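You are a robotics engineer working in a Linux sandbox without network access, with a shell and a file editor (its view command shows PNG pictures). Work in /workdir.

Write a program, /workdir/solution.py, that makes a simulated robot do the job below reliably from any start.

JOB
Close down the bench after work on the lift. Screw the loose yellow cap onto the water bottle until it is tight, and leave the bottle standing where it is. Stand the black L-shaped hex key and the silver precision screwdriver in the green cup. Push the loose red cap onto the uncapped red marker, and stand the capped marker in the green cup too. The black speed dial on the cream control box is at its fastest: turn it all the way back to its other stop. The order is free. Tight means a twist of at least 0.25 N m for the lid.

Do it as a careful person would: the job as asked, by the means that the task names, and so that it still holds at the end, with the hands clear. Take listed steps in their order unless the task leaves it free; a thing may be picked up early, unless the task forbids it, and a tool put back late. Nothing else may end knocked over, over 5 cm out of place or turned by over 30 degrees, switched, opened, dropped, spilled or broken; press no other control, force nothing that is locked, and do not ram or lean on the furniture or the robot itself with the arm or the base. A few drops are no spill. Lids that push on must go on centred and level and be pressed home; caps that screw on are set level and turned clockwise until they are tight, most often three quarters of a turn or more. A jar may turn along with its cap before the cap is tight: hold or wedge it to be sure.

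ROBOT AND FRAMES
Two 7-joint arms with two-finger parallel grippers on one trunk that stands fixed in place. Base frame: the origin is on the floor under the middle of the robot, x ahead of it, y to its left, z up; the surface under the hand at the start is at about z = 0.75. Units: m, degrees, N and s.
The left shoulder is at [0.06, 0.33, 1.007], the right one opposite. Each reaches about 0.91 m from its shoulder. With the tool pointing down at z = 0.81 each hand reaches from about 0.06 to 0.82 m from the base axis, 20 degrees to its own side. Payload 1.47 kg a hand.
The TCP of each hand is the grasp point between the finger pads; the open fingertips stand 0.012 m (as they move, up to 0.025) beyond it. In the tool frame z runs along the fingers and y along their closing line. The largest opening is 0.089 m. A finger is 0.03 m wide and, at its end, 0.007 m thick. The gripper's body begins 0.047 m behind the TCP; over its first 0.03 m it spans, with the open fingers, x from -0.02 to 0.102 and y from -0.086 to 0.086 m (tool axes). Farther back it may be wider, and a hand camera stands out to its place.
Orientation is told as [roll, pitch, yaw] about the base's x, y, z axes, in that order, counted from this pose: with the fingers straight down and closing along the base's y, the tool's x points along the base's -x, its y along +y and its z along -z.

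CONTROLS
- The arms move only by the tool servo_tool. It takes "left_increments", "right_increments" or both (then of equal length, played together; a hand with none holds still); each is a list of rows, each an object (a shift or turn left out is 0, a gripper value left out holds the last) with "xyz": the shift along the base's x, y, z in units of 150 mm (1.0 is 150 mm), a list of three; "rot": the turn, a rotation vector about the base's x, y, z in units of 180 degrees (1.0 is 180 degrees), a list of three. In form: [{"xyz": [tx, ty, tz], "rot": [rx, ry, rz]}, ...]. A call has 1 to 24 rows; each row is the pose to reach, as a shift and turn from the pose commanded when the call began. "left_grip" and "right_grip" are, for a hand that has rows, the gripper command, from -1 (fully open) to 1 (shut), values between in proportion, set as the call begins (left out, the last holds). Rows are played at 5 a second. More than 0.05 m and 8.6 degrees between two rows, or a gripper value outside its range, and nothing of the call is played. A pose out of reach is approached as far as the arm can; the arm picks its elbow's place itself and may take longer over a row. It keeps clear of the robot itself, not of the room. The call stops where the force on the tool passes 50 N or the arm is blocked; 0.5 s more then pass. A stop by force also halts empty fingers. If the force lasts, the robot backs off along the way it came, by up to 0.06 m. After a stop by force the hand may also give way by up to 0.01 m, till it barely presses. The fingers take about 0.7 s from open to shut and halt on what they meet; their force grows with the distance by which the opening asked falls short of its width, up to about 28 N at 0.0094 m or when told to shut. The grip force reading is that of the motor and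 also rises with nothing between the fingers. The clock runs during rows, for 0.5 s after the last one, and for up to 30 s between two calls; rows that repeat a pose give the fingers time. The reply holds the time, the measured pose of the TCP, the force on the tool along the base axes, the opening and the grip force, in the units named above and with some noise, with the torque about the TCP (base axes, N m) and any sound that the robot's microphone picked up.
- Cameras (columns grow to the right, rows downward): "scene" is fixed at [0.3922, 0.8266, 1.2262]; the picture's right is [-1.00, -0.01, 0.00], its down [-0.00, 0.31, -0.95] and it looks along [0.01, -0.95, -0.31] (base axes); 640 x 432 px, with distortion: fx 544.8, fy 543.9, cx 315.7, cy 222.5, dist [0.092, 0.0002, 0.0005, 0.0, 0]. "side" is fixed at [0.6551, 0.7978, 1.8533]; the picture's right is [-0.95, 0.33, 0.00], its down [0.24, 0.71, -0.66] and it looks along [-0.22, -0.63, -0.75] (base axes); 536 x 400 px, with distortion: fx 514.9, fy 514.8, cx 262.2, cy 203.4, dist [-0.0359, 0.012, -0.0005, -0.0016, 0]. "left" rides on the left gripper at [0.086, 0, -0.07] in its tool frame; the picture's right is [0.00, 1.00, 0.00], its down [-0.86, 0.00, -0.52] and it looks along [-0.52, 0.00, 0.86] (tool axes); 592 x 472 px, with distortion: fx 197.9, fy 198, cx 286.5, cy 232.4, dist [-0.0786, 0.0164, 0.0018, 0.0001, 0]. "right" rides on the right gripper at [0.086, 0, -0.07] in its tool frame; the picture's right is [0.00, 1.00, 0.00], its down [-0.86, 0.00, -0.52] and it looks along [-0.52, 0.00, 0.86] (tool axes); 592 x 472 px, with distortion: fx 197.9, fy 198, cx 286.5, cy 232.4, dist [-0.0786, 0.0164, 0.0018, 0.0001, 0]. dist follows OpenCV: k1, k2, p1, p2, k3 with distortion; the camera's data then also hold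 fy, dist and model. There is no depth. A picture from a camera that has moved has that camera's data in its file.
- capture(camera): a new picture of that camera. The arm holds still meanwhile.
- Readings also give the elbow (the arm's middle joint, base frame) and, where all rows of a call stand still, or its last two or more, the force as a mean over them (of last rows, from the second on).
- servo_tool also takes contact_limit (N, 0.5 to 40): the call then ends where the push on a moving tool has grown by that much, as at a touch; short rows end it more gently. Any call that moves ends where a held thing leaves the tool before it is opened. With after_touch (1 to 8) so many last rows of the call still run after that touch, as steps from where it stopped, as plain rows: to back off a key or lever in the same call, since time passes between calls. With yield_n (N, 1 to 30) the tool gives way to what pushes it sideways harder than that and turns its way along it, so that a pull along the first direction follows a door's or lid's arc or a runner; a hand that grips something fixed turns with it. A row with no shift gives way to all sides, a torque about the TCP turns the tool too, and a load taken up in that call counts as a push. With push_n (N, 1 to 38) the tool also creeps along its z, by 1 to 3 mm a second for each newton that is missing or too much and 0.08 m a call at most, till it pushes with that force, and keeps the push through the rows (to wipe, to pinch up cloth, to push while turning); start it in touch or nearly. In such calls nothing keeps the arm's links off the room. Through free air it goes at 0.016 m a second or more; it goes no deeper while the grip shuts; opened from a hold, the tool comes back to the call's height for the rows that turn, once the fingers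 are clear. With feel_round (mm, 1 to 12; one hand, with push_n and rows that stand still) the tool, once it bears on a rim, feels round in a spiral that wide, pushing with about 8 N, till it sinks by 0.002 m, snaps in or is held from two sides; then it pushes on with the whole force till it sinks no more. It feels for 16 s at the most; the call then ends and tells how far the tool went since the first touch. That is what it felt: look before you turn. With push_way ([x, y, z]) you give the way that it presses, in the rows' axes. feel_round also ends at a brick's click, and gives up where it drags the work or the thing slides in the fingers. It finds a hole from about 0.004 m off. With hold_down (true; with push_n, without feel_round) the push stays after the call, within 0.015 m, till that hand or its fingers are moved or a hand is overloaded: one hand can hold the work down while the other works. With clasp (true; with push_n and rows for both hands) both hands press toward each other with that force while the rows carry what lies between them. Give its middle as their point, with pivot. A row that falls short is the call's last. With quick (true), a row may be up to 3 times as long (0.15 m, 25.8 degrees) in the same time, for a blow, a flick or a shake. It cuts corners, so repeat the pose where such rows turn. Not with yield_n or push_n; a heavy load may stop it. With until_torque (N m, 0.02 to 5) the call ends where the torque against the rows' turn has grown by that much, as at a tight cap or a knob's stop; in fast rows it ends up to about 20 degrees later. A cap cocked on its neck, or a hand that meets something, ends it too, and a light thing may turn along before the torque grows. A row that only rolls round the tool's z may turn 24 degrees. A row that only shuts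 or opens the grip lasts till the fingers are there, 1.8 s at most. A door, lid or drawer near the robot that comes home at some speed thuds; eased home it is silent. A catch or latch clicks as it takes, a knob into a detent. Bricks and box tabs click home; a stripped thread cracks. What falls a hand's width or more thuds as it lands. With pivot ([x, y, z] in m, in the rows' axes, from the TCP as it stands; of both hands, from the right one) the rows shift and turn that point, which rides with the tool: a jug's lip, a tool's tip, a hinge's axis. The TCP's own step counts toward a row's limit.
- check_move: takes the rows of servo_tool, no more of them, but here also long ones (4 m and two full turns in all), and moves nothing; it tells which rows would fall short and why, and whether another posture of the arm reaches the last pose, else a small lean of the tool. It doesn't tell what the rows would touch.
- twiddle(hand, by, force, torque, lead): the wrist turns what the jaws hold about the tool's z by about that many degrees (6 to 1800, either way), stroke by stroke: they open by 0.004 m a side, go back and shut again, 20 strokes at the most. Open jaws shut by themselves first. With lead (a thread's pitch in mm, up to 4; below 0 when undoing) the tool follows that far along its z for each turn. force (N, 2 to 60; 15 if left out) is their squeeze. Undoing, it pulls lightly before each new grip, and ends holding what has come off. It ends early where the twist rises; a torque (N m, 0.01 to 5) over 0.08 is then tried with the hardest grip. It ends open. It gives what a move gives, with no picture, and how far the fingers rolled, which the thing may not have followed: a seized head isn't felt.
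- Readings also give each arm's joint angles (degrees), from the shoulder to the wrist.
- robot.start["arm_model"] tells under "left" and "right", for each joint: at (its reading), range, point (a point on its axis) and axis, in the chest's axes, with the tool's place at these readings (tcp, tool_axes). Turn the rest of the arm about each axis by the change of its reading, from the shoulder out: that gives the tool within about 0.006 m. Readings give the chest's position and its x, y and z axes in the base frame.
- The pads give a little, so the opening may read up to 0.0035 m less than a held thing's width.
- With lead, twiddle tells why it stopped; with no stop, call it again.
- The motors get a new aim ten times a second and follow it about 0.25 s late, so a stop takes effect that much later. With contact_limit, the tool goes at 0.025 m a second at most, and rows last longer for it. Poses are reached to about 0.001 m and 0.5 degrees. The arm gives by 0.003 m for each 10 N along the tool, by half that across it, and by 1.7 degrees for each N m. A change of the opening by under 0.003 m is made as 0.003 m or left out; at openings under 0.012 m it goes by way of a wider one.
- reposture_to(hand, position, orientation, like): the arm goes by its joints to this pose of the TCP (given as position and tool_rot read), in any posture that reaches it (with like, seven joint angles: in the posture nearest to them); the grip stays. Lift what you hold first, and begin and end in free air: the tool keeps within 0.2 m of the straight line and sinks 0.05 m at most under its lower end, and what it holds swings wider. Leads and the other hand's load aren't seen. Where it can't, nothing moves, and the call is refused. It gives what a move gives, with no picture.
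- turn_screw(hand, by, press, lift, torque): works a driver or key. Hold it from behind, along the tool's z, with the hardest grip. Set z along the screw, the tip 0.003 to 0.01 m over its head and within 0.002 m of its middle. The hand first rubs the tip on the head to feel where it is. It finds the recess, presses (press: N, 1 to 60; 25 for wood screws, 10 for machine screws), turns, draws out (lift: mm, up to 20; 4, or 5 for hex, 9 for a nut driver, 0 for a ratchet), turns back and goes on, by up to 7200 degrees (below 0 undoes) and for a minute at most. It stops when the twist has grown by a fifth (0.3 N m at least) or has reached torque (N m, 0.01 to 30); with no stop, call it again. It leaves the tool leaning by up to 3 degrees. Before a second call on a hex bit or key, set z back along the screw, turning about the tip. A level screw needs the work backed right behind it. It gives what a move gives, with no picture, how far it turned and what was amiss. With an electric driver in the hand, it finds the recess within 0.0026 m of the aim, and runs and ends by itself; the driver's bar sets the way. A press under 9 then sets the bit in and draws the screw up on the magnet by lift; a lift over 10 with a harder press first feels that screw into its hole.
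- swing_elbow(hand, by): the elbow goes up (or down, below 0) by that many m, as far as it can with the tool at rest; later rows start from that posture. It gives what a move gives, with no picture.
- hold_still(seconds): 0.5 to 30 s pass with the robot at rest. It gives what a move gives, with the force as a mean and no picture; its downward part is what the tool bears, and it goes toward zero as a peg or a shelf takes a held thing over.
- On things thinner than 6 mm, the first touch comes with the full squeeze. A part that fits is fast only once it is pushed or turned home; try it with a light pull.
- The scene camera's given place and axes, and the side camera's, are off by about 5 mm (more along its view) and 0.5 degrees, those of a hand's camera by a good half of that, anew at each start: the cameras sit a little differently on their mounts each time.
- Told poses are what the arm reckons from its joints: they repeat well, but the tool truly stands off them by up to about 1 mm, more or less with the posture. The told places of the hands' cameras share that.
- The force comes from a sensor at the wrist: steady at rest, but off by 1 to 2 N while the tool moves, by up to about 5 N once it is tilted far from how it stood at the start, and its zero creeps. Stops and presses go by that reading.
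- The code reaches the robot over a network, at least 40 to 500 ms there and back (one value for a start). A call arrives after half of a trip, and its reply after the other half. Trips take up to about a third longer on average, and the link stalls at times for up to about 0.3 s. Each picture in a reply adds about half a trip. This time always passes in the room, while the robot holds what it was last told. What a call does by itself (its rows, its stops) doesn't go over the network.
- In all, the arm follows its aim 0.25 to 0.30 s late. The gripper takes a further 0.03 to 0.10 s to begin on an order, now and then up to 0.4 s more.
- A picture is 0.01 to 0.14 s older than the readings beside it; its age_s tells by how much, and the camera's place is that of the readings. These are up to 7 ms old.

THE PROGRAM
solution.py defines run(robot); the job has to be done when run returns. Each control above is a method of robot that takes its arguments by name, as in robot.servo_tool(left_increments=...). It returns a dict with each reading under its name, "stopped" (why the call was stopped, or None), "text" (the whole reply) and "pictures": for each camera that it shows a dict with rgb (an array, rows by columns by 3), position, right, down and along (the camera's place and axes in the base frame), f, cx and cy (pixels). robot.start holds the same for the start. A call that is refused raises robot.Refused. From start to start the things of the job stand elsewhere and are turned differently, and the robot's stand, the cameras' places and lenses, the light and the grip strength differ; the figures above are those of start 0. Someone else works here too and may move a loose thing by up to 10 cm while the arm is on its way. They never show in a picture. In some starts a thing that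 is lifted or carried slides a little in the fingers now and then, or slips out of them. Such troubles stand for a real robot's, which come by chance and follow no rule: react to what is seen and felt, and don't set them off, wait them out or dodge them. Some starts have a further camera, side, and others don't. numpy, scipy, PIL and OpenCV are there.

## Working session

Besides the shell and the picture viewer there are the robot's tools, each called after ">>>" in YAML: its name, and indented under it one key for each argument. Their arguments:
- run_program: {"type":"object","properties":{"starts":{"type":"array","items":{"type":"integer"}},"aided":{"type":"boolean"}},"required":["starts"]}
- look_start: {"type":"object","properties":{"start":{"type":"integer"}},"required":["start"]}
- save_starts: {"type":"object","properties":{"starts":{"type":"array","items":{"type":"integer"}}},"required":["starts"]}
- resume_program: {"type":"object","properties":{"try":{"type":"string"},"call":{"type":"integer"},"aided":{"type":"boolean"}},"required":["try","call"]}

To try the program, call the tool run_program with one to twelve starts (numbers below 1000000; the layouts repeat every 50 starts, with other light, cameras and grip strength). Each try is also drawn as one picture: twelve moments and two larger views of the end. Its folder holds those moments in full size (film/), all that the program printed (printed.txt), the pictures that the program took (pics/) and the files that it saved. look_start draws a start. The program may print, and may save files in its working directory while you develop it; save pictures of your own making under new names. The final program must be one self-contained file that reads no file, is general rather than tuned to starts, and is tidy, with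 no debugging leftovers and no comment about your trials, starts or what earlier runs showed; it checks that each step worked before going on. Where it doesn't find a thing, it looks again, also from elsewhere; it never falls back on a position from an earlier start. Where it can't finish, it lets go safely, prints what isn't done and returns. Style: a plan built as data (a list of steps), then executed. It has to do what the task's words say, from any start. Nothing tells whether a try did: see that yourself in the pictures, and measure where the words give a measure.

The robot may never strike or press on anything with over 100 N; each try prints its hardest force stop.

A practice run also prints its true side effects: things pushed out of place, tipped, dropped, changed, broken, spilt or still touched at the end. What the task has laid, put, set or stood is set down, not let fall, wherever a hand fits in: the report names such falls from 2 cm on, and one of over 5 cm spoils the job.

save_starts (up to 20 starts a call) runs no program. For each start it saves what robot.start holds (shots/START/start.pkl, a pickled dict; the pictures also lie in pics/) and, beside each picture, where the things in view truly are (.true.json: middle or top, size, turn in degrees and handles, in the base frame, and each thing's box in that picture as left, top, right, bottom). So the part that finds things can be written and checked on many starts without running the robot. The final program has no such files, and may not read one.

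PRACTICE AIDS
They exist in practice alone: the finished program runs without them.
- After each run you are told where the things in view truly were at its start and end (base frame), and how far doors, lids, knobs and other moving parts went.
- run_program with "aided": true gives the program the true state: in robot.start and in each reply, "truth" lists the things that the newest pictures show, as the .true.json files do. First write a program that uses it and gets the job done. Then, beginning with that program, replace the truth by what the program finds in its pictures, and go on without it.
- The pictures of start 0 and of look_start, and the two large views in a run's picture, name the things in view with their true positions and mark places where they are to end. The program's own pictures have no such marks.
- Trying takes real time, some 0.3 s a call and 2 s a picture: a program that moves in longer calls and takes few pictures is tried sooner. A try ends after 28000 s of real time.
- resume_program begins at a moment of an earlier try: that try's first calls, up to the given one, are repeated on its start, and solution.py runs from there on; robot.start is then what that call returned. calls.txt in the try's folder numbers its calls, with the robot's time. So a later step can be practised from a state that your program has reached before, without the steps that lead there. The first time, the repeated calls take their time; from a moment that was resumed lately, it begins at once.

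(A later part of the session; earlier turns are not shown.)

```bash
cd /workdir; ls; wc -l src/*; cat build.sh; cat src/g_job.py
```

```text
build.sh
dev
pics
runs
shots
solution.py
src
start0
   234 src/a_geometry.py
   112 src/b_shapes.py
   518 src/c_vision.py
   233 src/d_motion.py
   326 src/e_bench.py
   235 src/f_handling.py
   632 src/g_job.py
  2290 total
#!/bin/bash
# build.sh [dev]
cd /workdir; cat src/[a-z]_*.py > solution.py; [ "$1" = dev ] && cat dev/debug.py >> solution.py; python -c "import ast;ast.parse(open('solution.py').read())"


# ---------------------------------------------------------------- the job

SNUG, TIGHT, TIGHTEN_TO = 0.2, 0.3, 0.4     # N m on the lid
LEAST_TURN = 100.0                          # a lid that binds within fewer degrees is cocked


def inside_cup(spheres):
    """By how much the spheres, in the cup's frame, keep inside its wall where they are below its rim."""
    height = spheres[..., 2] / CUP_HEIGHT
    room = CUP_FOOT - 0.001 + (CUP_RIM - CUP_FOOT) * height - np.linalg.norm(spheres[..., :2], axis=-1)
    return np.where(height < 1, room - spheres[..., 3], 1.0).min(-1)


def from_cup_wall(spheres):
    height = np.minimum(spheres[..., 2], CUP_HEIGHT)
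    beside = CUP_FOOT + (CUP_RIM - CUP_FOOT) * height / CUP_HEIGHT - np.linalg.norm(spheres[..., :2], axis=-1)
    return (np.hypot(beside, spheres[..., 2] - height) - spheres[..., 3]).min(-1)


def standing_in_cup(shape, upward, feet, tops, spins):
    """Poses, in the cup's frame, of a thing that stands on its floor at feet and points to tops at its rim's height."""
    foot = shape.outline[:, 2].max() if upward < 0 else 0.0
    T = frame(feet, upward * (tops + CUP_HEIGHT * Z - feet), X) @ turn(Z, spins) @ pose(-foot * Z)
    return shifted(T, Z * (CUP_FLOOR - apply(T, shape.outline[::3])[..., 2].min(-1, keepdims=True)))


class Job(Handler):
    """The steps of the job. Each can be begun again after a Trouble."""

    def __init__(self, robot):
        super().__init__(robot)
        self.holder, self.tried_holders, self.lid_turn, self.dial, self.snags = None, [], 0.0, -DIAL_SWING, []

    # ---- the bottle

    def over_neck(self, sides):
        """Upright tool poses with the fingers round the lid as it sits on the bottle."""
        height = LID_LOOSE + 0.0045 + fingertip(WIDTHS["lid"])
        return tool(self.things["bottle"][:3, 3] + height * Z, sides)

    def bottle_holds(self, hand, *leave_out):
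        """Tool poses that hold the bottle from various sides with the neck in view, and their merits, best first."""
        sides, lean, height = self.random.uniform((0, 85, 0.118), (10, 91, 0.125), (36 * 12, 3)).T
        sides = sides + np.repeat(np.arange(0.0, 360.0, 10.0), 12)
        poses = tool(self.things["bottle"][:3, 3] + height[:, None] * Z, sides, lean) @ pose(-0.007 * Z)
        space, turner = self.space(hand, leave_out, FULL_OPEN, loaded=False), self.rig.arms[OTHER[hand]]
        befores = poses @ pose(-0.075 * Z)
        merits = space.merits(poses) + 0.5 * space.merits(befores) + 0.2 * space.merits(shifted(befores, 0.1 * Z))
        best = 12 * np.arange(36) + merits.reshape(36, 12).argmax(1)
        poses, merits = poses[best], merits[best]
        turning = self.over_neck(np.arange(-180.0, 180.0, 30.0))
        postures, comfort = turner.solve(turning)
        turning_arm = np.concatenate([turner.link_spheres(postures)[comfort.argmax()],
                                      moved_spheres(turning, gripper_spheres(0.04)[:7]).reshape(-1, 4)])
        links = space.arm.link_spheres(space.arm.solve(poses)[0])
        room, from_base = least_gap(links, turning_arm), least_gap(links, np.r_[turner.shoulder, 0.0][None])
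        merits += 15 * np.minimum(room, 0.1) + 10 * np.minimum(from_base, 0.3) + 3 * min(comfort.max(), 0.35)
        best = best_first(np.where((room > 0.02) & (comfort.max() > 0), merits, -np.inf), 8)
        return poses[best], merits[best]

    def hold_bottle(self, hand):
        for _ in range(4):
            last = self.locate("bottle")
            self.make_way(OTHER[hand], last[:3, 3])
            holds = self.bottle_holds(hand)[0]
            befores = holds @ pose(-0.075 * Z)
            k = self.go(hand, shifted(befores, 0.1 * Z), FULL_OPEN, lambda k: np.array([befores[k], holds[k]]))
            if k is None:
                break
            for goal in (befores[k], holds[k]):
                views = [self.look(hand)]
                self.notice_changes(views, "bottle")
                T = self.refit_bottle(views)
                if T is None or apart("bottle", last, T) > 0.015:
                    break
                if self.line(hand, shifted(goal, (T - last)[:3, 3]), step=0.005, contact_limit=4.0):
                    self.line(hand, befores[k], step=0.02)
                    break
            else:
                self.holder = hand
                self.fingers(hand, 2 * BOTTLE_RADIUS + 0.006)
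                self.fingers(hand, 0.0)
                if abs(self.rig.opening(hand) - 2 * BOTTLE_RADIUS) < 0.008:
                    return
                self.free_bottle()
        raise Trouble("found no way to hold the bottle")

    def refit_bottle(self, views):
        """Finds the bottle by its neck where that is near and plain to see, else, if it stands free, by all of it."""
        neck, cleared = SHAPES["neck"], self.without_others(views, "bottle")
        T = refine(neck, self.things["bottle"], cleared, (0.003 * X, 0.003 * Y, 0.001 * Z))
        if match_of(neck, T, cleared) > neck.least_match:
            self.things["bottle"] = shifted(T, (TABLE - T[2, 3]) * Z)
        elif not self.holder:
            return self.refit("bottle", views)
        return self.things["bottle"]

    def free_bottle(self):
        if self.holder:
            hand, self.holder = self.holder, None
            self.fingers(hand, FULL_OPEN)
            self.line(hand, self.rig.pose(hand) @ pose(-0.075 * Z), step=0.02)

    def seats(self, grip, rise):
        """Tool poses that have the lid level over the neck, turned every way."""
        return (shifted(self.things["bottle"], (BOTTLE_HEIGHT + rise) * Z) @ turn(Z, np.arange(0.0, 360.0, 5.0))
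                @ np.linalg.inv(grip))

    def without_ring(self, views):
        return [view.hiding(alike=pieces_of("neck", self.things["bottle"])[:1]) for view in views]

    def look_at_lid(self, hand, and_neck=False):
        views = [self.look(hand), self.look(self.holder)]
        if and_neck:
            self.refit_bottle(views)
        if patches_of(SHAPES["lid"], self.carried(hand), self.without_others(views[1:], "lid", "bottle"), 0.9):
            self.refit_load(hand, self.without_ring(views), "bottle")
        return self.carried(hand)

    def sits_well(self, lid):
        offset = lid[:3, 3] - self.things["bottle"][:3, 3]
        return np.linalg.norm(offset[:2]) < 0.006 and offset[2] < LID_LOOSE + 0.0025 and lid[2, 2] > 0.993

    def sink_lid(self, hand, reach):
        """Aims the lid at the neck and lowers it, feeling round so many mm if it stands up; True if it sits well."""
        for looks in range(3):
            lid = self.look_at_lid(hand, and_neck=looks == 0)
            level = frame(self.things["bottle"][:3, 3] + (BOTTLE_HEIGHT + 0.003) * Z, Z, lid[:3, 0])
            self.line(hand, level @ np.linalg.inv(self.held[hand][1]), step=0.004, contact_limit=3.0)
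            if apart("lid", lid, level) < 0.002:
                break
        self.shift(hand, -0.014 * Z, step=0.0012, contact_limit=3.0)
        if not self.sits_well(self.carried(hand)):
            self.press(hand, -Z, 8.0, feel_round=reach)
        return self.sits_well(self.look_at_lid(hand))

    def seat_lid(self, hand):
        """Sets the held lid level on the neck, turned so that the holder sees it past the fingers, and lets go."""
        seats = self.seats(self.held[hand][1], 0.016)
        across = abs(seats[:, :3, 0] @ self.rig.pose(self.holder)[:3, 1])
        best = best_first(self.space(hand).merits(seats) - 4 * abs(across - 0.5), 24)[::3]
        there = self.go(hand, seats[best], onward=lambda k: shifted(seats[best[k]], -0.026 * Z)[None]) is not None
        for reach in (4.0, 5.0, 7.0) if there else ():
            if self.sink_lid(hand, reach):
                self.things["lid"] = self.carried(hand)
                return self.leave_lid(hand)
            self.shift(hand, 0.02 * Z, step=0.004)
        self.free_bottle()
        self.set_down(hand)
        raise Trouble("could not set the lid on the neck")

    def leave_lid(self, hand):
        self.release(hand)
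        self.shift(hand, 0.025 * Z)

    def lid_on_neck(self):
        """The lid's pose if the hands see it on the neck, else None."""
        shape, seat = SHAPES["lid in hand"], shifted(self.things["bottle"], LID_LOOSE * Z)
        self.things["lid"] = seat
        views = self.without_ring(self.without_others([self.look(hand) for hand in HANDS], "lid", "bottle"))
        sight = unit(self.rig.pose(self.holder)[:3, 2] * (1, 1, 0))
        self.things["lid"] = refine(shape, seat, views, (0.002 * X, 0.002 * Y, 0.002 * Z), [0.08 * sight])
        if match_of(shape, self.things["lid"], views) < shape.least_match:
            del self.things["lid"]
            self.fallen.add("lid")
        return self.things.get("lid")

    def grip_lid(self, hand):
        """Shuts the upright fingers on the lid, with the wrist wound back; gives the twist that is read with none."""
        arm, starts = self.rig.arms[hand], self.over_neck(np.arange(-180.0, 180.0, 5.0))
        postures, comfort = arm.solve(starts)
        best = best_first(np.where(comfort > 0.1, -arm.roll * postures[:, 6], -np.inf), 30)[::3]
        k = self.go(hand, shifted(starts[best], 0.025 * Z), WIDTHS["lid"] + 0.012,
                    lambda k: starts[best[k]] @ turn(Z, np.arange(0.0, 130.0, 15.0)))
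        if k is None or self.line(hand, starts[best[k]], step=0.005, contact_limit=4.0):
            raise Trouble("found no way to grip the lid on the bottle")
        at_rest = self.rig.moment(hand)[2]
        self.fingers(hand, 0.0)
        if abs(self.rig.opening(hand) - WIDTHS["lid"]) > 0.003:
            raise Trouble("the fingers missed the lid on the bottle")
        return at_rest

    def twist_lid(self, hand, angles, **options):
        T = self.rig.pose(hand)
        stopped = self.play(hand, turned(T, T[:3, 3], Z, -np.asarray(angles)), **options)
        self.lid_turn -= np.degrees(difference(T, self.rig.pose(hand))[1][2])
        return stopped

    def turn_lid(self, hand, at_rest):
        """Turns the gripped lid clockwise as far as the wrist goes; True if it took the torque before that.

        A stop by torque lets the hand spring back, so the last degrees go in steps, each with the twist read.
        """
        def room():
            return 168 - self.rig.arms[hand].roll * np.degrees(self.rig.joints(hand)[6])

        for _ in range(3):
            if room() < 24:
                return False
            if self.twist_lid(hand, np.arange(8.0, min(161.0, room() - 4), 8.0), push_n=6.0, until_torque=SNUG):
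                break
        twists = [0.0]
        while twists[-1] < TIGHTEN_TO and len(twists) < 20 and room() > 0:
            self.twist_lid(hand, [2.0] * 3)
            twists.append(self.rig.moment(hand)[2] - at_rest)
        return twists[-1] >= TIGHT

    def lift_lid(self, hand):
        """Turns a gripped lid that does not sit well back, and takes it off unless its thread holds it."""
        if 0 < self.lid_turn < LEAST_TURN:
            self.twist_lid(hand, -np.arange(8.0, self.lid_turn + 16, 8.0))
        T = self.rig.pose(hand)
        if self.shift(hand, 0.014 * Z, step=0.001, contact_limit=8.0):
            self.line(hand, T, step=0.002)
            return self.leave_lid(hand)
        self.held[hand], self.lid_turn = ("lid", centred(np.linalg.inv(T) @ self.things.pop("lid"))), 0.0
        self.shift(hand, 0.015 * Z)

    def screw_lid(self, hand):
        """Seats the lid if need be and turns it, stroke by stroke, until it is tight."""
        for _ in range(6):
            if self.carrier("lid"):
                self.seat_lid(hand)
            if self.lid_on_neck() is None:
                raise Trouble("the lid is not on the neck")
            well = self.lid_turn > LEAST_TURN or self.sits_well(self.things["lid"])
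            at_rest = self.grip_lid(hand)
            well &= self.rig.opening(hand) < WIDTHS["lid"] + 0.001      # a cocked lid holds the fingers wider
            tight = well and self.turn_lid(hand, at_rest)
            if not well or (tight and self.lid_turn < LEAST_TURN) or (not tight and self.lid_turn > 800):
                self.lift_lid(hand)
                continue
            self.leave_lid(hand)
            if tight:
                return
        raise Trouble("the lid does not get tight")

    def close_bottle(self):
        self.locate("bottle")
        merits = {hand: self.bottle_holds(hand, "lid", OTHER[hand])[1].max(initial=-np.inf) + 0.7 * SIDE[hand]
                  - 2.0 * (hand in self.held) - 1.5 * self.tried_holders.count(hand) for hand in HANDS}
        holder = max(HANDS, key=merits.get)
        hand = OTHER[holder]
        self.tried_holders.append(holder)
        if holder in self.held:
            self.set_down(holder)
        if "lid" in self.missing():
            self.survey()
        if "lid" in self.things and self.things["lid"][2, 3] < TABLE + 0.1:
            space = self.space(hand, ["lid", holder], WIDTHS["lid"])
            self.take("lid", [hand], lambda _, grip: 0.3 * space.merits(self.seats(grip, 0.0)).max())
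        self.hold_bottle(holder)
        self.screw_lid(hand)
        self.join("bottle", "lid", "closed bottle")
        self.free_bottle()

    # ---- the dial

    def dial_strokes(self, hand, count=500):
        """Paths along which the fingers, astride the dial's bar, turn it past its slow stop; the best first."""
        box, random = self.things["box"], self.random
        lean, back = random.uniform(-15, 52, count), random.choice((0.0, 180.0), count, p=(0.8, 0.2))
        first, last = random.uniform(-22, 22, (2, count)) * random.choice((0.0, 0.5, 1.0), count)
        part, rolls = np.linspace(0, 1, 22)[:, None], np.maximum(abs(first), abs(last))
        sides = bearing(box[:3, 0]) + self.dial + part * (DIAL_SWING + 13 - self.dial) + back
        paths = np.swapaxes(straddle(at(box, (0, 0, DIAL_TOP - 0.005)), sides, lean, first + part * (last - first),
                                     0.018, TABLE + DIAL_TOP - 0.0125), 0, 1)
        space = self.space(hand, [OTHER[hand]], 0.02)
        merits = -0.08 * rolls - 0.01 * abs(lean - 15) - back / 180
        for k, rise in ((0, 0.0), (7, 0.0), (14, 0.0), (-1, 0.0), (0, 0.04), (-1, 0.04)):
            usable = np.isfinite(merits)
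            merits[usable] += space.merits(shifted(paths[usable, k], rise * Z), 0.003) / 6
        best = best_first(merits, 6)
        return paths[best], merits[best], rolls[best]

    def read_dial(self, hand):
        """Looks at the box from where the hand is; False if it is not where it was or the dial can't be read."""
< truncated lines 300-378 >
...6):
            marker, cap = self.look_at_cap(marker_hand, cap_hand, afresh=looks == 0)
            aimed = frame(at(marker, (0, 0, MARKER_LENGTH + 0.007)), marker[:3, 2], cap[:3, 0])
            self.line(cap_hand, aimed @ np.linalg.inv(cap) @ self.rig.pose(cap_hand), step=0.01)
            if looks and np.linalg.norm(np.cross((aimed - cap)[:3, 3], marker[:3, 2])) < 0.0007:
                break

    def cap_gap(self, marker_hand, cap_hand):
        """How far the cap has yet to go."""
        return (np.linalg.inv(self.carried(marker_hand)) @ self.carried(cap_hand))[2, 3] - BARREL_END

    def push_cap(self, marker_hand, cap_hand, feel):
        """Slides the cap over the neck, feeling for it if so told, and presses it; True if it has gone home."""
        way = -self.carried(marker_hand)[:3, 2]
        self.rig.heard = ""
        self.shift(cap_hand, (self.cap_gap(marker_hand, cap_hand) + 0.003) * way, step=0.002, contact_limit=4.0)
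        if feel and self.cap_gap(marker_hand, cap_hand) > 0.013:
            self.press(cap_hand, way, 8.0, feel_round=3.0)
        if self.cap_gap(marker_hand, cap_hand) > 0.013:
            return False
        for force in (22.0, 32.0):
            if "snap" not in self.rig.heard:
                self.press(cap_hand, way, force, rows=10)
        self.press(cap_hand, way, 4.0, rows=6)
        self.look_at_cap(marker_hand, cap_hand, afresh=True)
        return self.cap_gap(marker_hand, cap_hand) < (0.007 if "snap" in self.rig.heard else 0.0)

    def cap_marker(self):
        places = {name: self.poses()[name] if self.carrier(name) else self.locate(name) for name in ("marker", "cap")}
        cap_hand = self.carrier("cap") or OTHER.get(self.carrier("marker")) or (
            "left" if places["cap"][1, 3] > places["marker"][1, 3] else "right")
        marker_hand = OTHER[cap_hand]
        for name, hand in (("marker", marker_hand), ("cap", cap_hand)):
            if not self.carrier(name):
                self.take(name, [hand])
        markers, caps, axes = self.meetings(marker_hand, cap_hand)
        if len(markers):
            self.make_way(cap_hand, markers[0, :3, 3])
        k = self.go(marker_hand, markers)
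        if k is None or self.go(cap_hand, shifted(caps[[k]], 0.06 * axes[k]), onward=lambda _: caps[[k]]) is None:
            raise Trouble("found no way to bring cap and marker together")
        for tries in range(4):
            self.aim_cap(marker_hand, cap_hand)
            if self.push_cap(marker_hand, cap_hand, feel=tries > 0):
                return self.keep_capped_marker(marker_hand, cap_hand)
            back = 0.042 - self.cap_gap(marker_hand, cap_hand)
            self.shift(cap_hand, back * self.carried(marker_hand)[:3, 2], step=0.01)
        raise Trouble("the cap does not go home")

    def keep_capped_marker(self, marker_hand, cap_hand):
        """Lets go with the hand that has the worse way to the cup."""
        grips = {marker_hand: self.held[marker_hand][1], cap_hand: self.held[cap_hand][1] @ pose(-BARREL_END * Z)}
        merits = {hand: self.cup_merit("capped marker", hand, grips[hand]) for hand in HANDS if "cup" in self.things}
        keeper = max(HANDS, key=lambda hand: max(merits.get(hand, 0.0), -10.0) + (hand == cap_hand))
        self.join("marker", "cap", "capped marker")
        self.held = {keeper: ("capped marker", grips[keeper])}
        self.release(OTHER[keeper], 0.02)
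        self.line(OTHER[keeper], self.rig.pose(OTHER[keeper]) @ pose(-0.06 * Z), step=0.02)

    # ---- the cup

    def cup_spots(self, name, grip, short):
        """Poses, in the cup's frame, in which the thing leans toward the wall and the hand keeps clear of it."""
        shape, hand, count = SHAPES[name], gripper_spheres(WIDTHS[name] + 0.01), 4000
        upward = 1.0 if np.linalg.inv(grip)[2, 3] > shape.middle[2] else -1.0
        fall, foot, spin, *sides = self.random.uniform((0.004, 0, 0, 0, 0), (0.025, 1, 360, 360, 360), (count, 5)).T
        feet = heading(sides[0]) * 0.02 * np.sqrt(foot)[:, None]
        tops = heading(sides[1]) * (CUP_RIM - WIDTHS[name] / 2 - fall)[:, None]
        spots = shifted(standing_in_cup(shape, upward, feet, tops, spin), short * Z)
        tilt = np.degrees(np.arccos(abs(spots[:, 2, 2])))
        room = inside_cup(moved_spheres(spots, shape.spheres[::2]))
        fits = np.flatnonzero((tilt > 4) & (tilt < 22) & (room > 0.003))
        tools = spots[fits] @ np.linalg.inv(grip)
        gaps, liking = from_cup_wall(moved_spheres(tools, hand)), -0.03 * tilt[fits] - 50 * fall[fits]
        merits = liking + 150 * np.minimum(gaps, 0.012) + 60 * np.minimum(room[fits], 0.007) - tools[:, 2, 2]
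        best = best_first(np.where(gaps > 0.004, merits + self.random.random(len(gaps)), -np.inf), 40)
        spots = turn(Z, self.random.uniform(0, 15, (len(best), 1)) + np.arange(0, 360, 15)) @ spots[fits[best], None]
        spots, merits = spots.reshape(-1, 4, 4), np.repeat(liking[best], 24) - 150 * short
        spheres = moved_spheres(spots, shape.spheres[::2])
        for inside in self.snags + [moved_spheres(T, SHAPES[other].spheres[::2]) for other, T in self.in_cup.items()]:
            inside = inside[inside[:, 2] > 0.012]
            gaps = np.min([least_gap(spheres + (0, 0, rise, 0), inside) for rise in np.arange(0, 0.16, 0.02)], 0)
            merits += 150 * np.minimum(gaps, 0.008) - 2 * (gaps < 0.001)
        return spots, merits

    def cup_goals(self, name, hand, grip):
        """Tool poses that stand the thing in the cup, or as nearly as the hand fits in, and the merit of each."""
        cup, space = self.locate("cup"), self.space(hand, [name, "marker", "cap", OTHER[hand]], WIDTHS[name] + 0.01, False)
        for short in (0.0, 0.01, 0.035)[:2 + any(WIDTHS[other] > WIDTHS[name] for other in self.in_cup)]:
            spots, merits = self.cup_spots(name, grip, short)
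            goals = cup @ spots @ np.linalg.inv(grip)
            merits += space.merits(goals)
            usable = np.isfinite(merits)
            merits[usable] += 0.3 * space.merits(shifted(goals[usable], self.cup_lift() * Z))
            if np.isfinite(merits).any():
                break
        return goals, merits

    def cup_merit(self, name, hand, grip):
        return self.cup_goals(name, hand, grip)[1].max(initial=-np.inf)

    def cup_lift(self):
        """From how far above its place a thing is lowered."""
        tops = [apply(T, SHAPES[name].outline)[:, 2].max() for name, T in self.in_cup.items()]
        return 0.018 + max([CUP_HEIGHT] + tops)

    def aim_over_cup(self, hand):
        """Brings the load over the cup and looks at both, from the side too; gives the pose that stands it, or None."""
        name, lift = self.held[hand][0], self.cup_lift() * Z
        for _ in range(4):
            goals, merits = self.cup_goals(name, hand, self.held[hand][1])
            goals = goals[best_first(merits, 18)[::3]]
            hovers = shifted(goals, lift)
            self.make_way(OTHER[hand], self.things["cup"][:3, 3])
            k = self.go(hand, hovers, onward=lambda k: between(hovers[k], goals[k]))
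            if k is None:
                return None
            spot = np.linalg.inv(self.things["cup"]) @ goals[k] @ self.held[hand][1]
            views = [self.look(hand)]
            self.notice_changes(views, "cup")
            if OTHER[hand] not in self.held:
                view = self.watch(OTHER[hand], at(self.carried(hand), SHAPES[name].middle), (25, 60), (0.14, 0.28),
                                  lambda sights: 2.5 * abs(sights @ goals[k, :3, 1]))
                views += [view] if view else []
            self.refit_load(hand, views, "cup")
            if self.refit("cup", views) is not None:
                goal = self.things["cup"] @ spot @ np.linalg.inv(self.held[hand][1])
                room = self.space(hand, opening=WIDTHS[name] + 0.01, loaded=False).hand_gaps(goal)
                if room > 0.002 and np.linalg.norm((goal - goals[k])[:3, 3]) < 0.02:
                    self.line(hand, shifted(goal, lift), step=0.02)
                    return goal
        raise Trouble("could not take aim at the cup")

    def stand_in_cup(self, name):
        if name in self.missing():
            self.survey()
            if name in self.missing() and name in self.look_into_cup("left", name):
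                return
        for _ in range(4):
            hand = self.carrier(name) or self.take(name, HANDS, lambda hand, grip: self.cup_merit(name, hand, grip))
            goal = self.aim_over_cup(hand)
            if goal is None:
                self.set_down(hand)
                continue
            hover, cup = self.rig.pose(hand), self.things["cup"]
            if not self.line(hand, shifted(goal, 0.015 * Z), step=0.005, contact_limit=3.0):
                self.line(hand, shifted(goal, -0.004 * Z), step=0.0015, contact_limit=2.0)
            spot = np.linalg.inv(cup) @ self.carried(hand)
            foot = min(moved_spheres(spot, SHAPES[name].spheres), key=lambda sphere: sphere[2])
            arrived = foot[2] - foot[3] < CUP_FLOOR + 0.016 or self.rig.pose(hand)[2, 3] < goal[2, 3] + 0.002
            if arrived and match_of(SHAPES["cup"], cup, self.without_others([self.look(hand)], "cup")) > 0.62:
                self.in_cup[name], self.snags = spot, []
                self.release(hand, 0.01)
                self.line(hand, hover, step=0.02)
                return self.check_in_cup(name, hand)
            self.snags += [] if arrived else [foot[None]]
            self.line(hand, hover, step=0.02)
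        raise Trouble(f"the {name} does not go down into the cup")

    def find_in_cup(self, name, view, evidence, upward):
        """The pose, in the cup's frame, upright or against the wall, that explains the most evidence; how surely."""
        shape, cup, last = SHAPES[name], self.things["cup"], self.in_cup.get(name)
        limits = np.array([CUP_FOOT, CUP_FOOT, CUP_RIM, CUP_RIM, 180.0])
        tried = self.random.uniform(-limits, limits, (30000, 5))
        tried[::20, 2:4] = tried[::20, :2]
        for spread in (0.2, 0.12, 0.07, 0.04, 0.02):
            feet, tops = (np.pad(tried[:, k:k + 2], ((0, 0), (0, 1))) for k in (0, 2))
            poses = standing_in_cup(shape, upward, feet, tops, tried[:, 4])
            spheres = moved_spheres(poses, shape.spheres[::2])
            leans = inside_cup(np.where(spheres[..., 2:3] > 0.05, spheres, 1.0)) < 0.005
            upright = (abs(poses[:, 2, 2]) > 0.998) & shape.round
            fits = np.flatnonzero((leans | upright) & (inside_cup(spheres) > -0.003))[:3000]
            gains, sizes = explained(shape, cup @ poses[fits], view, evidence[[int(name != "key"), 2]])
            moved = 0.0 if last is None else np.linalg.norm(
                spheres[fits] - moved_spheres(last, shape.spheres[::2]), axis=-1).mean(-1)
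            best = np.argsort(2000 * np.minimum(moved, 0.015) - gains)[:12]
            kept = tried[fits[best]]
            tried = np.concatenate([kept, self.random.normal(np.repeat(kept, 40, 0), spread * limits)])
        return gains[best[0]] / (sizes[best[0]] + 100), poses[fits[best[0]]]

    def look_into_cup(self, hand, *sought):
        """Finds how the things in the cup stand now, the thick ones first; gives the names of those that it sees."""
        mouth = at(self.locate("cup"), (0, 0, CUP_HEIGHT))
        self.make_way(OTHER[hand], mouth)
        view = self.watch(hand, mouth, (10, 35), (0.09, 0.16), lambda sights: -12 * sights[:, 2]) or self.look(hand)
        names, seen = sorted({*self.in_cup, *sought}, key=WIDTHS.get, reverse=True), []
        if self.refit("cup", [view]) is None:
            return seen
        evidence = cup_evidence(self.without_others([view], "cup", *names)[0], self.things["cup"])
        for name in names:
            upwards = [np.sign(self.in_cup[name][2, 2])] if name in self.in_cup else [1.0, -1.0]
            sureness, T = max((self.find_in_cup(name, view, evidence, upward) for upward in upwards),
                              key=lambda fit: fit[0])
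            if sureness > (0.25 if name in self.in_cup else 0.35):
                self.in_cup[name] = T
                seen.append(name)
                evidence *= 1 - cv2.dilate(view.cover(pieces_of(name, self.things["cup"] @ T)), np.ones((7, 7)))
        return seen

    def check_in_cup(self, name, hand):
        """Makes sure of a thing that was let go in the cup: it is seen in there, or else nowhere round the cup."""
        if name not in self.look_into_cup(hand):
            spot = self.in_cup.pop(name)
            self.survey()
            if name in self.things or "cup" not in self.things:
                raise Trouble(f"the {name} is not in the cup")
            self.in_cup[name] = spot

    # ---- between the steps

    def recover(self):
        """Opens the fingers that carry nothing and lets go of the bottle; frees both hands to look for a lost thing."""
        for hand in HANDS:
            if hand not in self.held and hand != self.holder and self.rig.opening(hand) < 0.04:
                self.release(hand)
        if self.holder and not self.carrier("lid"):
            self.lid_on_neck()
        self.free_bottle()
        if self.lost:
            self.let_go()

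    def let_go(self):
        for hand in list(self.held):
            self.set_down(hand)

    def withdraw(self):
        for hand in HANDS:
            self.park(hand)


@dataclass
class Step:
    title: str
    action: str
    arguments: tuple = ()
    after: str = ""


PLAN = [
    Step("screw the lid onto the bottle", "close_bottle"),
    Step("turn the speed dial to slow", "turn_dial"),
    Step("stand the hex key in the cup", "stand_in_cup", ("key",)),
    Step("stand the screwdriver in the cup", "stand_in_cup", ("screwdriver",)),
    Step("push the cap onto the marker", "cap_marker"),
    Step("stand the marker in the cup", "stand_in_cup", ("capped marker",), after="push the cap onto the marker"),
]


def attempt(title, action, *arguments):
    try:
        action(*arguments)
        return True
    except Trouble as trouble:
        print(f"{title}: {trouble}")
    except (ArithmeticError, LookupError, TypeError, ValueError, cv2.error) as error:
        print(f"{title}: could not be worked out ({error!r})")
    return False


def run(robot):
    job, done = Job(robot), set()
    attempt("look over the bench", job.survey)
    for step in PLAN * 2:
        if step.title in done or (step.after and step.after not in done):
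            continue
        for _ in range(4):
            if attempt(step.title, getattr(job, step.action), *step.arguments):
                done.add(step.title)
                break
            attempt("get free", job.recover)
        else:
            attempt("let go", job.let_go)
    attempt("withdraw", job.withdraw)
    for step in PLAN:
        print(("done: " if step.title in done else "NOT done: ") + step.title)
```

```bash
cd /workdir; sed -n 296,382p src/g_job.py
```

```text
            planned = self.dial
            if not self.read_dial(hand) or abs(self.dial - planned) > 10:
                continue
            path, roll = self.things["box"] @ np.linalg.inv(last) @ paths[k], np.radians(rolls[k])
            self.line(hand, shifted(path[0], 0.02 * Z), 0.02)
            if not self.line(hand, path[0], step=0.003, contact_limit=3.0):
                self.fingers(hand, DIAL_WIDTH * np.cos(roll) + 0.011 * np.sin(roll) + 0.0015)
                self.play(hand, path[1:], until_torque=0.3)
                self.release(hand, 0.011)
            self.shift(hand, 0.04 * Z)
            self.fingers(hand, 0.04)
            if self.read_dial(hand) and self.dial > DIAL_SWING - 7:
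                return
        raise Trouble("the dial did not get to its slow stop")

    # ---- the marker

    def meetings(self, marker_hand, cap_hand, count=2500):
        """Poses of the two hands, low over bare bench, with the cap home on the marker; the best first."""
        grips = [np.linalg.inv(self.held[hand][1]) for hand in (marker_hand, cap_hand)]
        side, rise, spin, askew = self.random.uniform((15, 5, -180, -25), (165, 70, 180, 25), (count, 4)).T
        axes = heading(side * SIDE[cap_hand]) * np.cos(np.radians(rise))[:, None] + np.sin(np.radians(rise))[:, None] * Z
        points = self.random.uniform((0.42, -0.28, 0.86), (0.62, 0.28, 1.1), (count, 3))
        joint = frame(points, axes, X)
        cameras = [bearing(at(grip, self.mounts[marker_hand][:3, 3])) for grip in grips]
        quarter = cameras[0] - cameras[1] + self.random.choice((-90.0, 90.0), count) + askew
        markers = joint @ turn(Z, spin) @ pose(-BARREL_END * Z) @ grips[0]
        caps = joint @ turn(Z, spin + quarter) @ grips[1]
        merits = -0.02 * abs(askew) - 8 * points[:, 2] - 1.5 * markers[:, 2, 2] - 2 * (inset(self.top, points) < 0.14)
        for name in set(TALL) & set(self.things):
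            merits += 15 * np.minimum(np.linalg.norm((points - self.things[name][:3, 3])[:, :2], axis=1), 0.13)
        for hand, poses in ((marker_hand, markers), (cap_hand, caps), (cap_hand, shifted(caps, 0.05 * axes)),
                            (marker_hand, markers @ pose(-0.06 * Z)), (cap_hand, caps @ pose(-0.06 * Z))):
            usable = np.isfinite(merits)
            merits[usable] += self.space(hand, [OTHER[hand], "marker", "cap"]).merits(poses[usable], 0.035) * 0.6
        best = best_first(merits, 60)
        if len(best):
            arms = [np.concatenate([moved_spheres(poses[best], gripper_spheres(WIDTHS["cap"])),
                                    self.rig.arms[hand].link_spheres(self.rig.arms[hand].solve(poses[best])[0])], 1)
                    for hand, poses in ((marker_hand, markers), (cap_hand, caps))]
            room = least_gap(*arms)
            merits[best] += np.where(room > 0.008, 100 * np.minimum(room, 0.025), -np.inf)
        best = best[best_first(merits[best], 5)]
        return markers[best], caps[best], axes[best]

    def look_at_cap(self, marker_hand, cap_hand, afresh):
        """The poses of marker and cap. Each hand's view tells how far the cap's mouth is beside the marker's neck."""
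        views = [self.look(marker_hand), self.look(cap_hand)]
        for hand, name in ((marker_hand, "marker"), (cap_hand, "cap")):
            clear = self.without_others(views, name)
            if afresh or match_of(SHAPES[name], self.carried(hand), clear) < 0.6:
                if self.refit_load(hand, views) < 0.7 * SHAPES[name].least_match:
                    raise Trouble(f"the {name} is not to be seen in the hand")
        marker, cap = self.carried(marker_hand), self.carried(cap_hand)
        asides = np.array([unit(np.cross(marker[:3, 2], cap[:3, 3] - view.camera[:3, 3])) for view in views])
        offsets = [(seen_aside(view, cap, (0.002, 0.008), PEN_RADIUS, aside),
                    seen_aside(view, marker, (0.096, 0.106), NECK_RADIUS, aside)) for view, aside in zip(views, asides)]
        offsets = [0.0 if None in pair else pair[0] - pair[1] for pair in offsets]
        return marker, shifted(cap, np.linalg.pinv(asides, 0.2) @ offsets)

    def aim_cap(self, marker_hand, cap_hand):
        """Holds the cap in line with the marker, its mouth a little before the tip."""
        for looks in range(6):
            marker, cap = self.look_at_cap(marker_hand, cap_hand, afresh=looks == 0)
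            aimed = frame(at(marker, (0, 0, MARKER_LENGTH + 0.007)), marker[:3, 2], cap[:3, 0])
            self.line(cap_hand, aimed @ np.linalg.inv(cap) @ self.rig.pose(cap_hand), step=0.01)
            if looks and np.linalg.norm(np.cross((aimed - cap)[:3, 3], marker[:3, 2])) < 0.0007:
                break

    def cap_gap(self, marker_hand, cap_hand):
        """How far the cap has yet to go."""
        return (np.linalg.inv(self.carried(marker_hand)) @ self.carried(cap_hand))[2, 3] - BARREL_END

    def push_cap(self, marker_hand, cap_hand, feel):
        """Slides the cap over the neck, feeling for it if so told, and presses it; True if it has gone home."""
        way = -self.carried(marker_hand)[:3, 2]
        self.rig.heard = ""
        self.shift(cap_hand, (self.cap_gap(marker_hand, cap_hand) + 0.003) * way, step=0.002, contact_limit=4.0)
        if feel and self.cap_gap(marker_hand, cap_hand) > 0.013:
            self.press(cap_hand, way, 8.0, feel_round=3.0)
        if self.cap_gap(marker_hand, cap_hand) > 0.013:
            return False
        for force in (22.0, 32.0):
            if "snap" not in self.rig.heard:
                self.press(cap_hand, way, force, rows=10)
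        self.press(cap_hand, way, 4.0, rows=6)
        self.look_at_cap(marker_hand, cap_hand, afresh=True)
```

```bash
cd /workdir; cat src/d_motion.py
```

```text
# ---------------------------------------------------------------- the robot's controls

def rows_of(shifts, spins):
    return [{"xyz": (shift / 0.15).tolist(), "rot": (spin / np.pi).tolist()} for shift, spin in zip(shifts, spins)]


class Rig:
    """The robot's controls and readings, in terms of poses."""

    def __init__(self, robot):
        self.robot, self.state, self.heard = robot, dict(robot.start), ""
        self.arms = {hand: Arm(robot.start, hand) for hand in HANDS}

    def call(self, name, **arguments):
        try:
            reply = getattr(self.robot, name)(**arguments)
        except self.robot.Refused as refusal:
            raise Trouble(f"{name} was refused: {refusal}") from None
        self.state.update(reply)
        self.heard += str(reply.get("heard", ""))
        return reply

    def pose(self, hand):
        return reading_to_pose(self.state[hand + "_position"], self.state[hand + "_tool_rot"])

    def joints(self, hand):
        return np.radians(self.state[hand + "_joint angles"])

    def opening(self, hand):
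        return self.state[hand + "_opening"]

    def force(self, hand):
        return np.array(self.state[hand + "_ft_force"])

    def moment(self, hand):
        return np.array(self.state[hand + "_moment"])

    def picture(self, hand):
        return self.call("capture", camera=hand)["pictures"][hand]

    def play(self, hand, path, opening=None, **options):
        """Plays the poses as rows, and tells why if it was stopped on the way."""
        if opening is not None:
            options[hand + "_grip"] = float(np.clip(1 - 2 * opening / FULL_OPEN, -1, 1))
        base = self.pose(hand)
        for first in range(0, len(path), 24):
            poses = path[first:first + 24]
            options[hand + "_increments"] = rows_of(*difference(base, poses))
            reply = self.call("servo_tool", **options)
            stopped = reply["stopped"] or next((note for note in reply if "leant on something" in note), "")
            if stopped:
                return stopped
            base = poses[-1]
        return ""

    def gets_through(self, hand, path):
        """Whether the robot itself finds that the arm can follow the path."""
        shifts, spins = difference(self.pose(hand), path)
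        for k in range(1, len(path)):
            spins[k] += 2 * np.pi * unit(spins[k]) * np.round((spins[k - 1] - spins[k]) @ unit(spins[k]) / (2 * np.pi))
        picks = np.linspace(len(path) - 1, 0, min(len(path), 24)).astype(int)[::-1]
        reply = self.call("check_move", **{hand + "_increments": rows_of(shifts[picks], spins[picks])})
        return hand + " hand would fall short" not in reply

    def reposture(self, hand, T, posture):
        """Swings the arm into the posture; False if the robot finds no way there."""
        position, orientation = pose_to_reading(T)
        try:
            return not self.call("reposture_to", hand=hand, position=position, orientation=orientation,
                                 like=np.degrees(posture).tolist())["stopped"]
        except Trouble:
            return False

    def spheres(self, hand):
        """Spheres that fill the arm and its hand."""
        return np.concatenate([moved_spheres(self.pose(hand), gripper_spheres(self.opening(hand))),
                               self.arms[hand].link_spheres(self.joints(hand)[None])[0]])


# ---------------------------------------------------------------- keeping clear

ALOFT = 1.15            # from this height of the TCP on, an arm may swing freely over all that is on the bench


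def skin(spheres, count=120):
    """Points all over the spheres; one without a radius is a point."""
    height = np.linspace(-1, 1, count)[:, None]
    ball = heading(137.508 * np.arange(count)) * np.sqrt(1 - height ** 2) + height * Z
    thick = spheres[spheres[:, 3] > 0]
    skins = thick[:, None, :3] + thick[:, None, 3:] * ball
    return np.concatenate([spheres[spheres[:, 3] == 0, :3], skins.reshape(-1, 3)])


def least_gap(first, second):
    """The least gap between two sets of spheres, for each pair of stacked sets."""
    distance = np.linalg.norm(first[..., :, None, :3] - second[..., None, :, :3], axis=-1)
    return (distance - first[..., :, None, 3] - second[..., None, :, 3]).min((-1, -2))


class Space:
    """What one arm has to keep clear of, with its fingers at some opening and maybe a load between them."""

    def __init__(self, arm, obstacles, opening, load=None):
        self.arm, self.tree = arm, cKDTree(obstacles, balanced_tree=False)
        self.hand = gripper_spheres(opening)
        self.body = self.hand[self.hand[:, 3] > 0.01]
        self.all = self.hand if load is None else np.concatenate([self.hand, load])

    def gaps(self, spheres):
        distance = self.tree.query(spheres[..., :3], distance_upper_bound=0.12)[0]
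        return np.minimum(distance - spheres[..., 3], 0.04).min(-1)

    def hand_gaps(self, poses):
        """The gap round the hand and its load; fingers and load may reach down to the bench."""
        body = moved_spheres(poses, self.body)
        over_bench = body[..., 2] - body[..., 3] - TABLE
        from_base = np.linalg.norm(body[..., :2] - self.arm.shoulder[:2], axis=-1) - body[..., 3] - 0.09
        return np.minimum(self.gaps(moved_spheres(poses, self.all)), np.minimum(over_bench, from_base).min(-1))

    def link_gaps(self, postures):
        links = self.arm.link_spheres(postures)
        return np.minimum(self.gaps(links), (links[..., 2] - links[..., 3]).min(-1) - TABLE)

    def lowest(self, poses):
        spheres = moved_spheres(poses, self.all)
        return (spheres[..., 2] - spheres[..., 3]).min(-1)

    def merits(self, poses, need=0.004):
        """How roomy and comfortable each pose is for the arm; minus infinity where it can't be used."""
        merits, gaps = np.full(len(poses), -np.inf), self.hand_gaps(poses)
        free = np.flatnonzero(gaps > need)
        if len(free):
            postures, comfort = self.arm.solve(poses[free])
            usable = (comfort > 0) & (self.link_gaps(postures) > 0.015)
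            merits[free[usable]] = (120 * np.minimum(gaps[free], 0.014) + 3 * np.minimum(comfort, 0.35))[usable]
        return merits

    def is_free(self, path, need):
        fine = [between(A, B, 0.012, 4.0) for A, B in zip(path, path[1:])]
        return self.hand_gaps(np.concatenate([path, *fine])).min() >= need

    def passage(self, posture, *paths):
        """The arm's postures along the paths, or None if it would not get through or its links would touch."""
        postures = self.arm.follow(posture, np.concatenate(paths))
        need = min(0.01, self.link_gaps(posture[None])[0] - 0.003)
        return postures if postures is not None and self.link_gaps(postures).min() > need else None

    def joint_path(self, start, end):
        """Rows that take the arm evenly by its joints from one posture to another."""
        poses = self.arm.forward(np.linspace(start, end, 300))[0]
        shift, spin = difference(poses[:-1], poses[1:])
        length = np.cumsum(np.maximum(np.linalg.norm(shift, axis=1) / 0.04, np.linalg.norm(spin, axis=1) / 0.125))
        marks = np.linspace(0, length[-1], 2 + int(length[-1]))[1:]
        return poses[1 + np.minimum(np.searchsorted(length, marks), len(length) - 1)]

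    def route(self, start, posture, goal, onward, most_drift):
        """Rows up, across and down to the goal, from where the arm can go onward; None if there are none.

        The servo lets the elbow drift round on the way; it may end that far (radians) from its top.
        """
        def raised(T, level, pull):
            rise = max(0.0, level - self.lowest(T))
            return shifted(T, rise * Z + min(pull, rise) * unit((self.arm.shoulder - T[:3, 3]) * (1, 1, 0)))

        ends = self.hand_gaps(np.array([start, goal]))
        needs, floor = np.minimum(ends - 0.002, 0.004), min(self.lowest(start), self.lowest(goal)) - 0.01
        across = 0.02 if len(self.all) == len(self.hand) else 0.03
        for level, pull in [(0.0, 0.0), *itertools.product((0.82, 0.9, 1.0, 1.06, 1.14), (0.0, 0.1))]:
            up, over = raised(start, level, pull), raised(goal, level, pull)
            rise, fall = between(start, up), between(over, goal)
            if not (self.is_free(np.array([start, up]), needs[0]) and self.is_free(np.array([over, goal]), needs[1])):
                continue
            risen, (wanted, comfort) = self.arm.follow(posture, rise), self.arm.solve(over[None])
            if risen is None or comfort[0] < -0.1:
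                continue
            short = np.linalg.norm(difference(up, over)[0]) < 0.04
            need = min(across, self.hand_gaps(np.array([up, over])).min() - 0.002) if short else across
            for middle in (between(up, over), self.joint_path(risen[-1], wanted[0])):
                if self.lowest(middle).min() < floor or not self.is_free(np.array([up, *middle]), max(need, 0.002)):
                    continue
                path = np.array([*rise, up, *middle, over, *fall, goal])
                postures = self.passage(posture, path, onward)
                arrived = None if postures is None else postures[len(path) - 1]
                if arrived is not None and self.arm.comfort(arrived) > -0.03 and abs(arrived[2]) < most_drift:
                    return path
        return None

    def way_aloft(self, T, posture):
        """Rows from T to where the arm may swing freely, and its posture there; None if there are none."""
        need, inward = min(self.hand_gaps(T) - 0.002, 0.004), (self.arm.shoulder - T[:3, 3]) * (1, 1, 0)
        height = ALOFT + max(0.0, np.linalg.norm(self.all[len(self.hand):, :3], axis=1).max(initial=0.0) - 0.11)
        upright = Rotation.align_vectors([-Z], [T[:3, 2]])[0].as_rotvec()
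        for first, pull, part in itertools.product((0.08, 0.2, 0.02), (0.0, 0.5, 1.0), (0.0, 0.5, 1.0)):
            low = shifted(T, first * Z)
            place = low[:3, 3] + pull * (inward - 0.4 * unit(inward)) + max(0.0, height - low[2, 3]) * Z
            high = pose(place, Rotation.from_rotvec(part * upright).as_matrix() @ T[:3, :3])
            path = np.array([T, *between(T, low), *between(low, high)])
            if self.is_free(path, need) and self.is_free(between(low, high)[-2:], 0.035):
                postures = self.passage(posture, path)
                if postures is not None:
                    return path, postures[-1]
        return None

    def detour(self, start, posture, goal, onward):
        """Rows aloft, a posture to swing into there, and rows from it down to the goal; None if there are none."""
        wanted, comfort = self.arm.solve(goal[None])
        if comfort[0] > -0.03 and self.passage(wanted[0], goal[None], onward) is not None:
            down = self.way_aloft(goal, wanted[0])
            up = down and self.way_aloft(start, posture)
            if up:
                return up[0], down[1], down[0][::-1]
        return None


def best_first(merits, count):
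    order = np.argsort(-merits)[:count]
    return order[np.isfinite(merits[order])]


def straddle(point, camera_side, lean, roll, opening, gap):
    """Tool poses with the fingers astride a level bar through the point, their lowest corner at the height gap.

    The bar runs toward camera_side; the fingers lean along it and roll round it.
    """
    camera_side, lean, roll = np.broadcast_arrays(camera_side, lean, roll)
    upright = turn(Z, camera_side) @ turn(X, roll)
    T = upright @ tool((0, 0, 0), 0.0, lean)
    anchor = np.stack([-0.015 * np.clip(lean / 15, -1, 1), 0 * lean, 0 * lean + fingertip(opening)], -1)
    T = shifted(T, point - (T[..., :3, :3] @ anchor[..., None])[..., 0])
    lowest = apply(T, finger_corners(opening))[..., 2].min(-1)
    return shifted(T, upright[..., :3, 2] * ((gap - lowest) / upright[..., 2, 2])[..., None])
```

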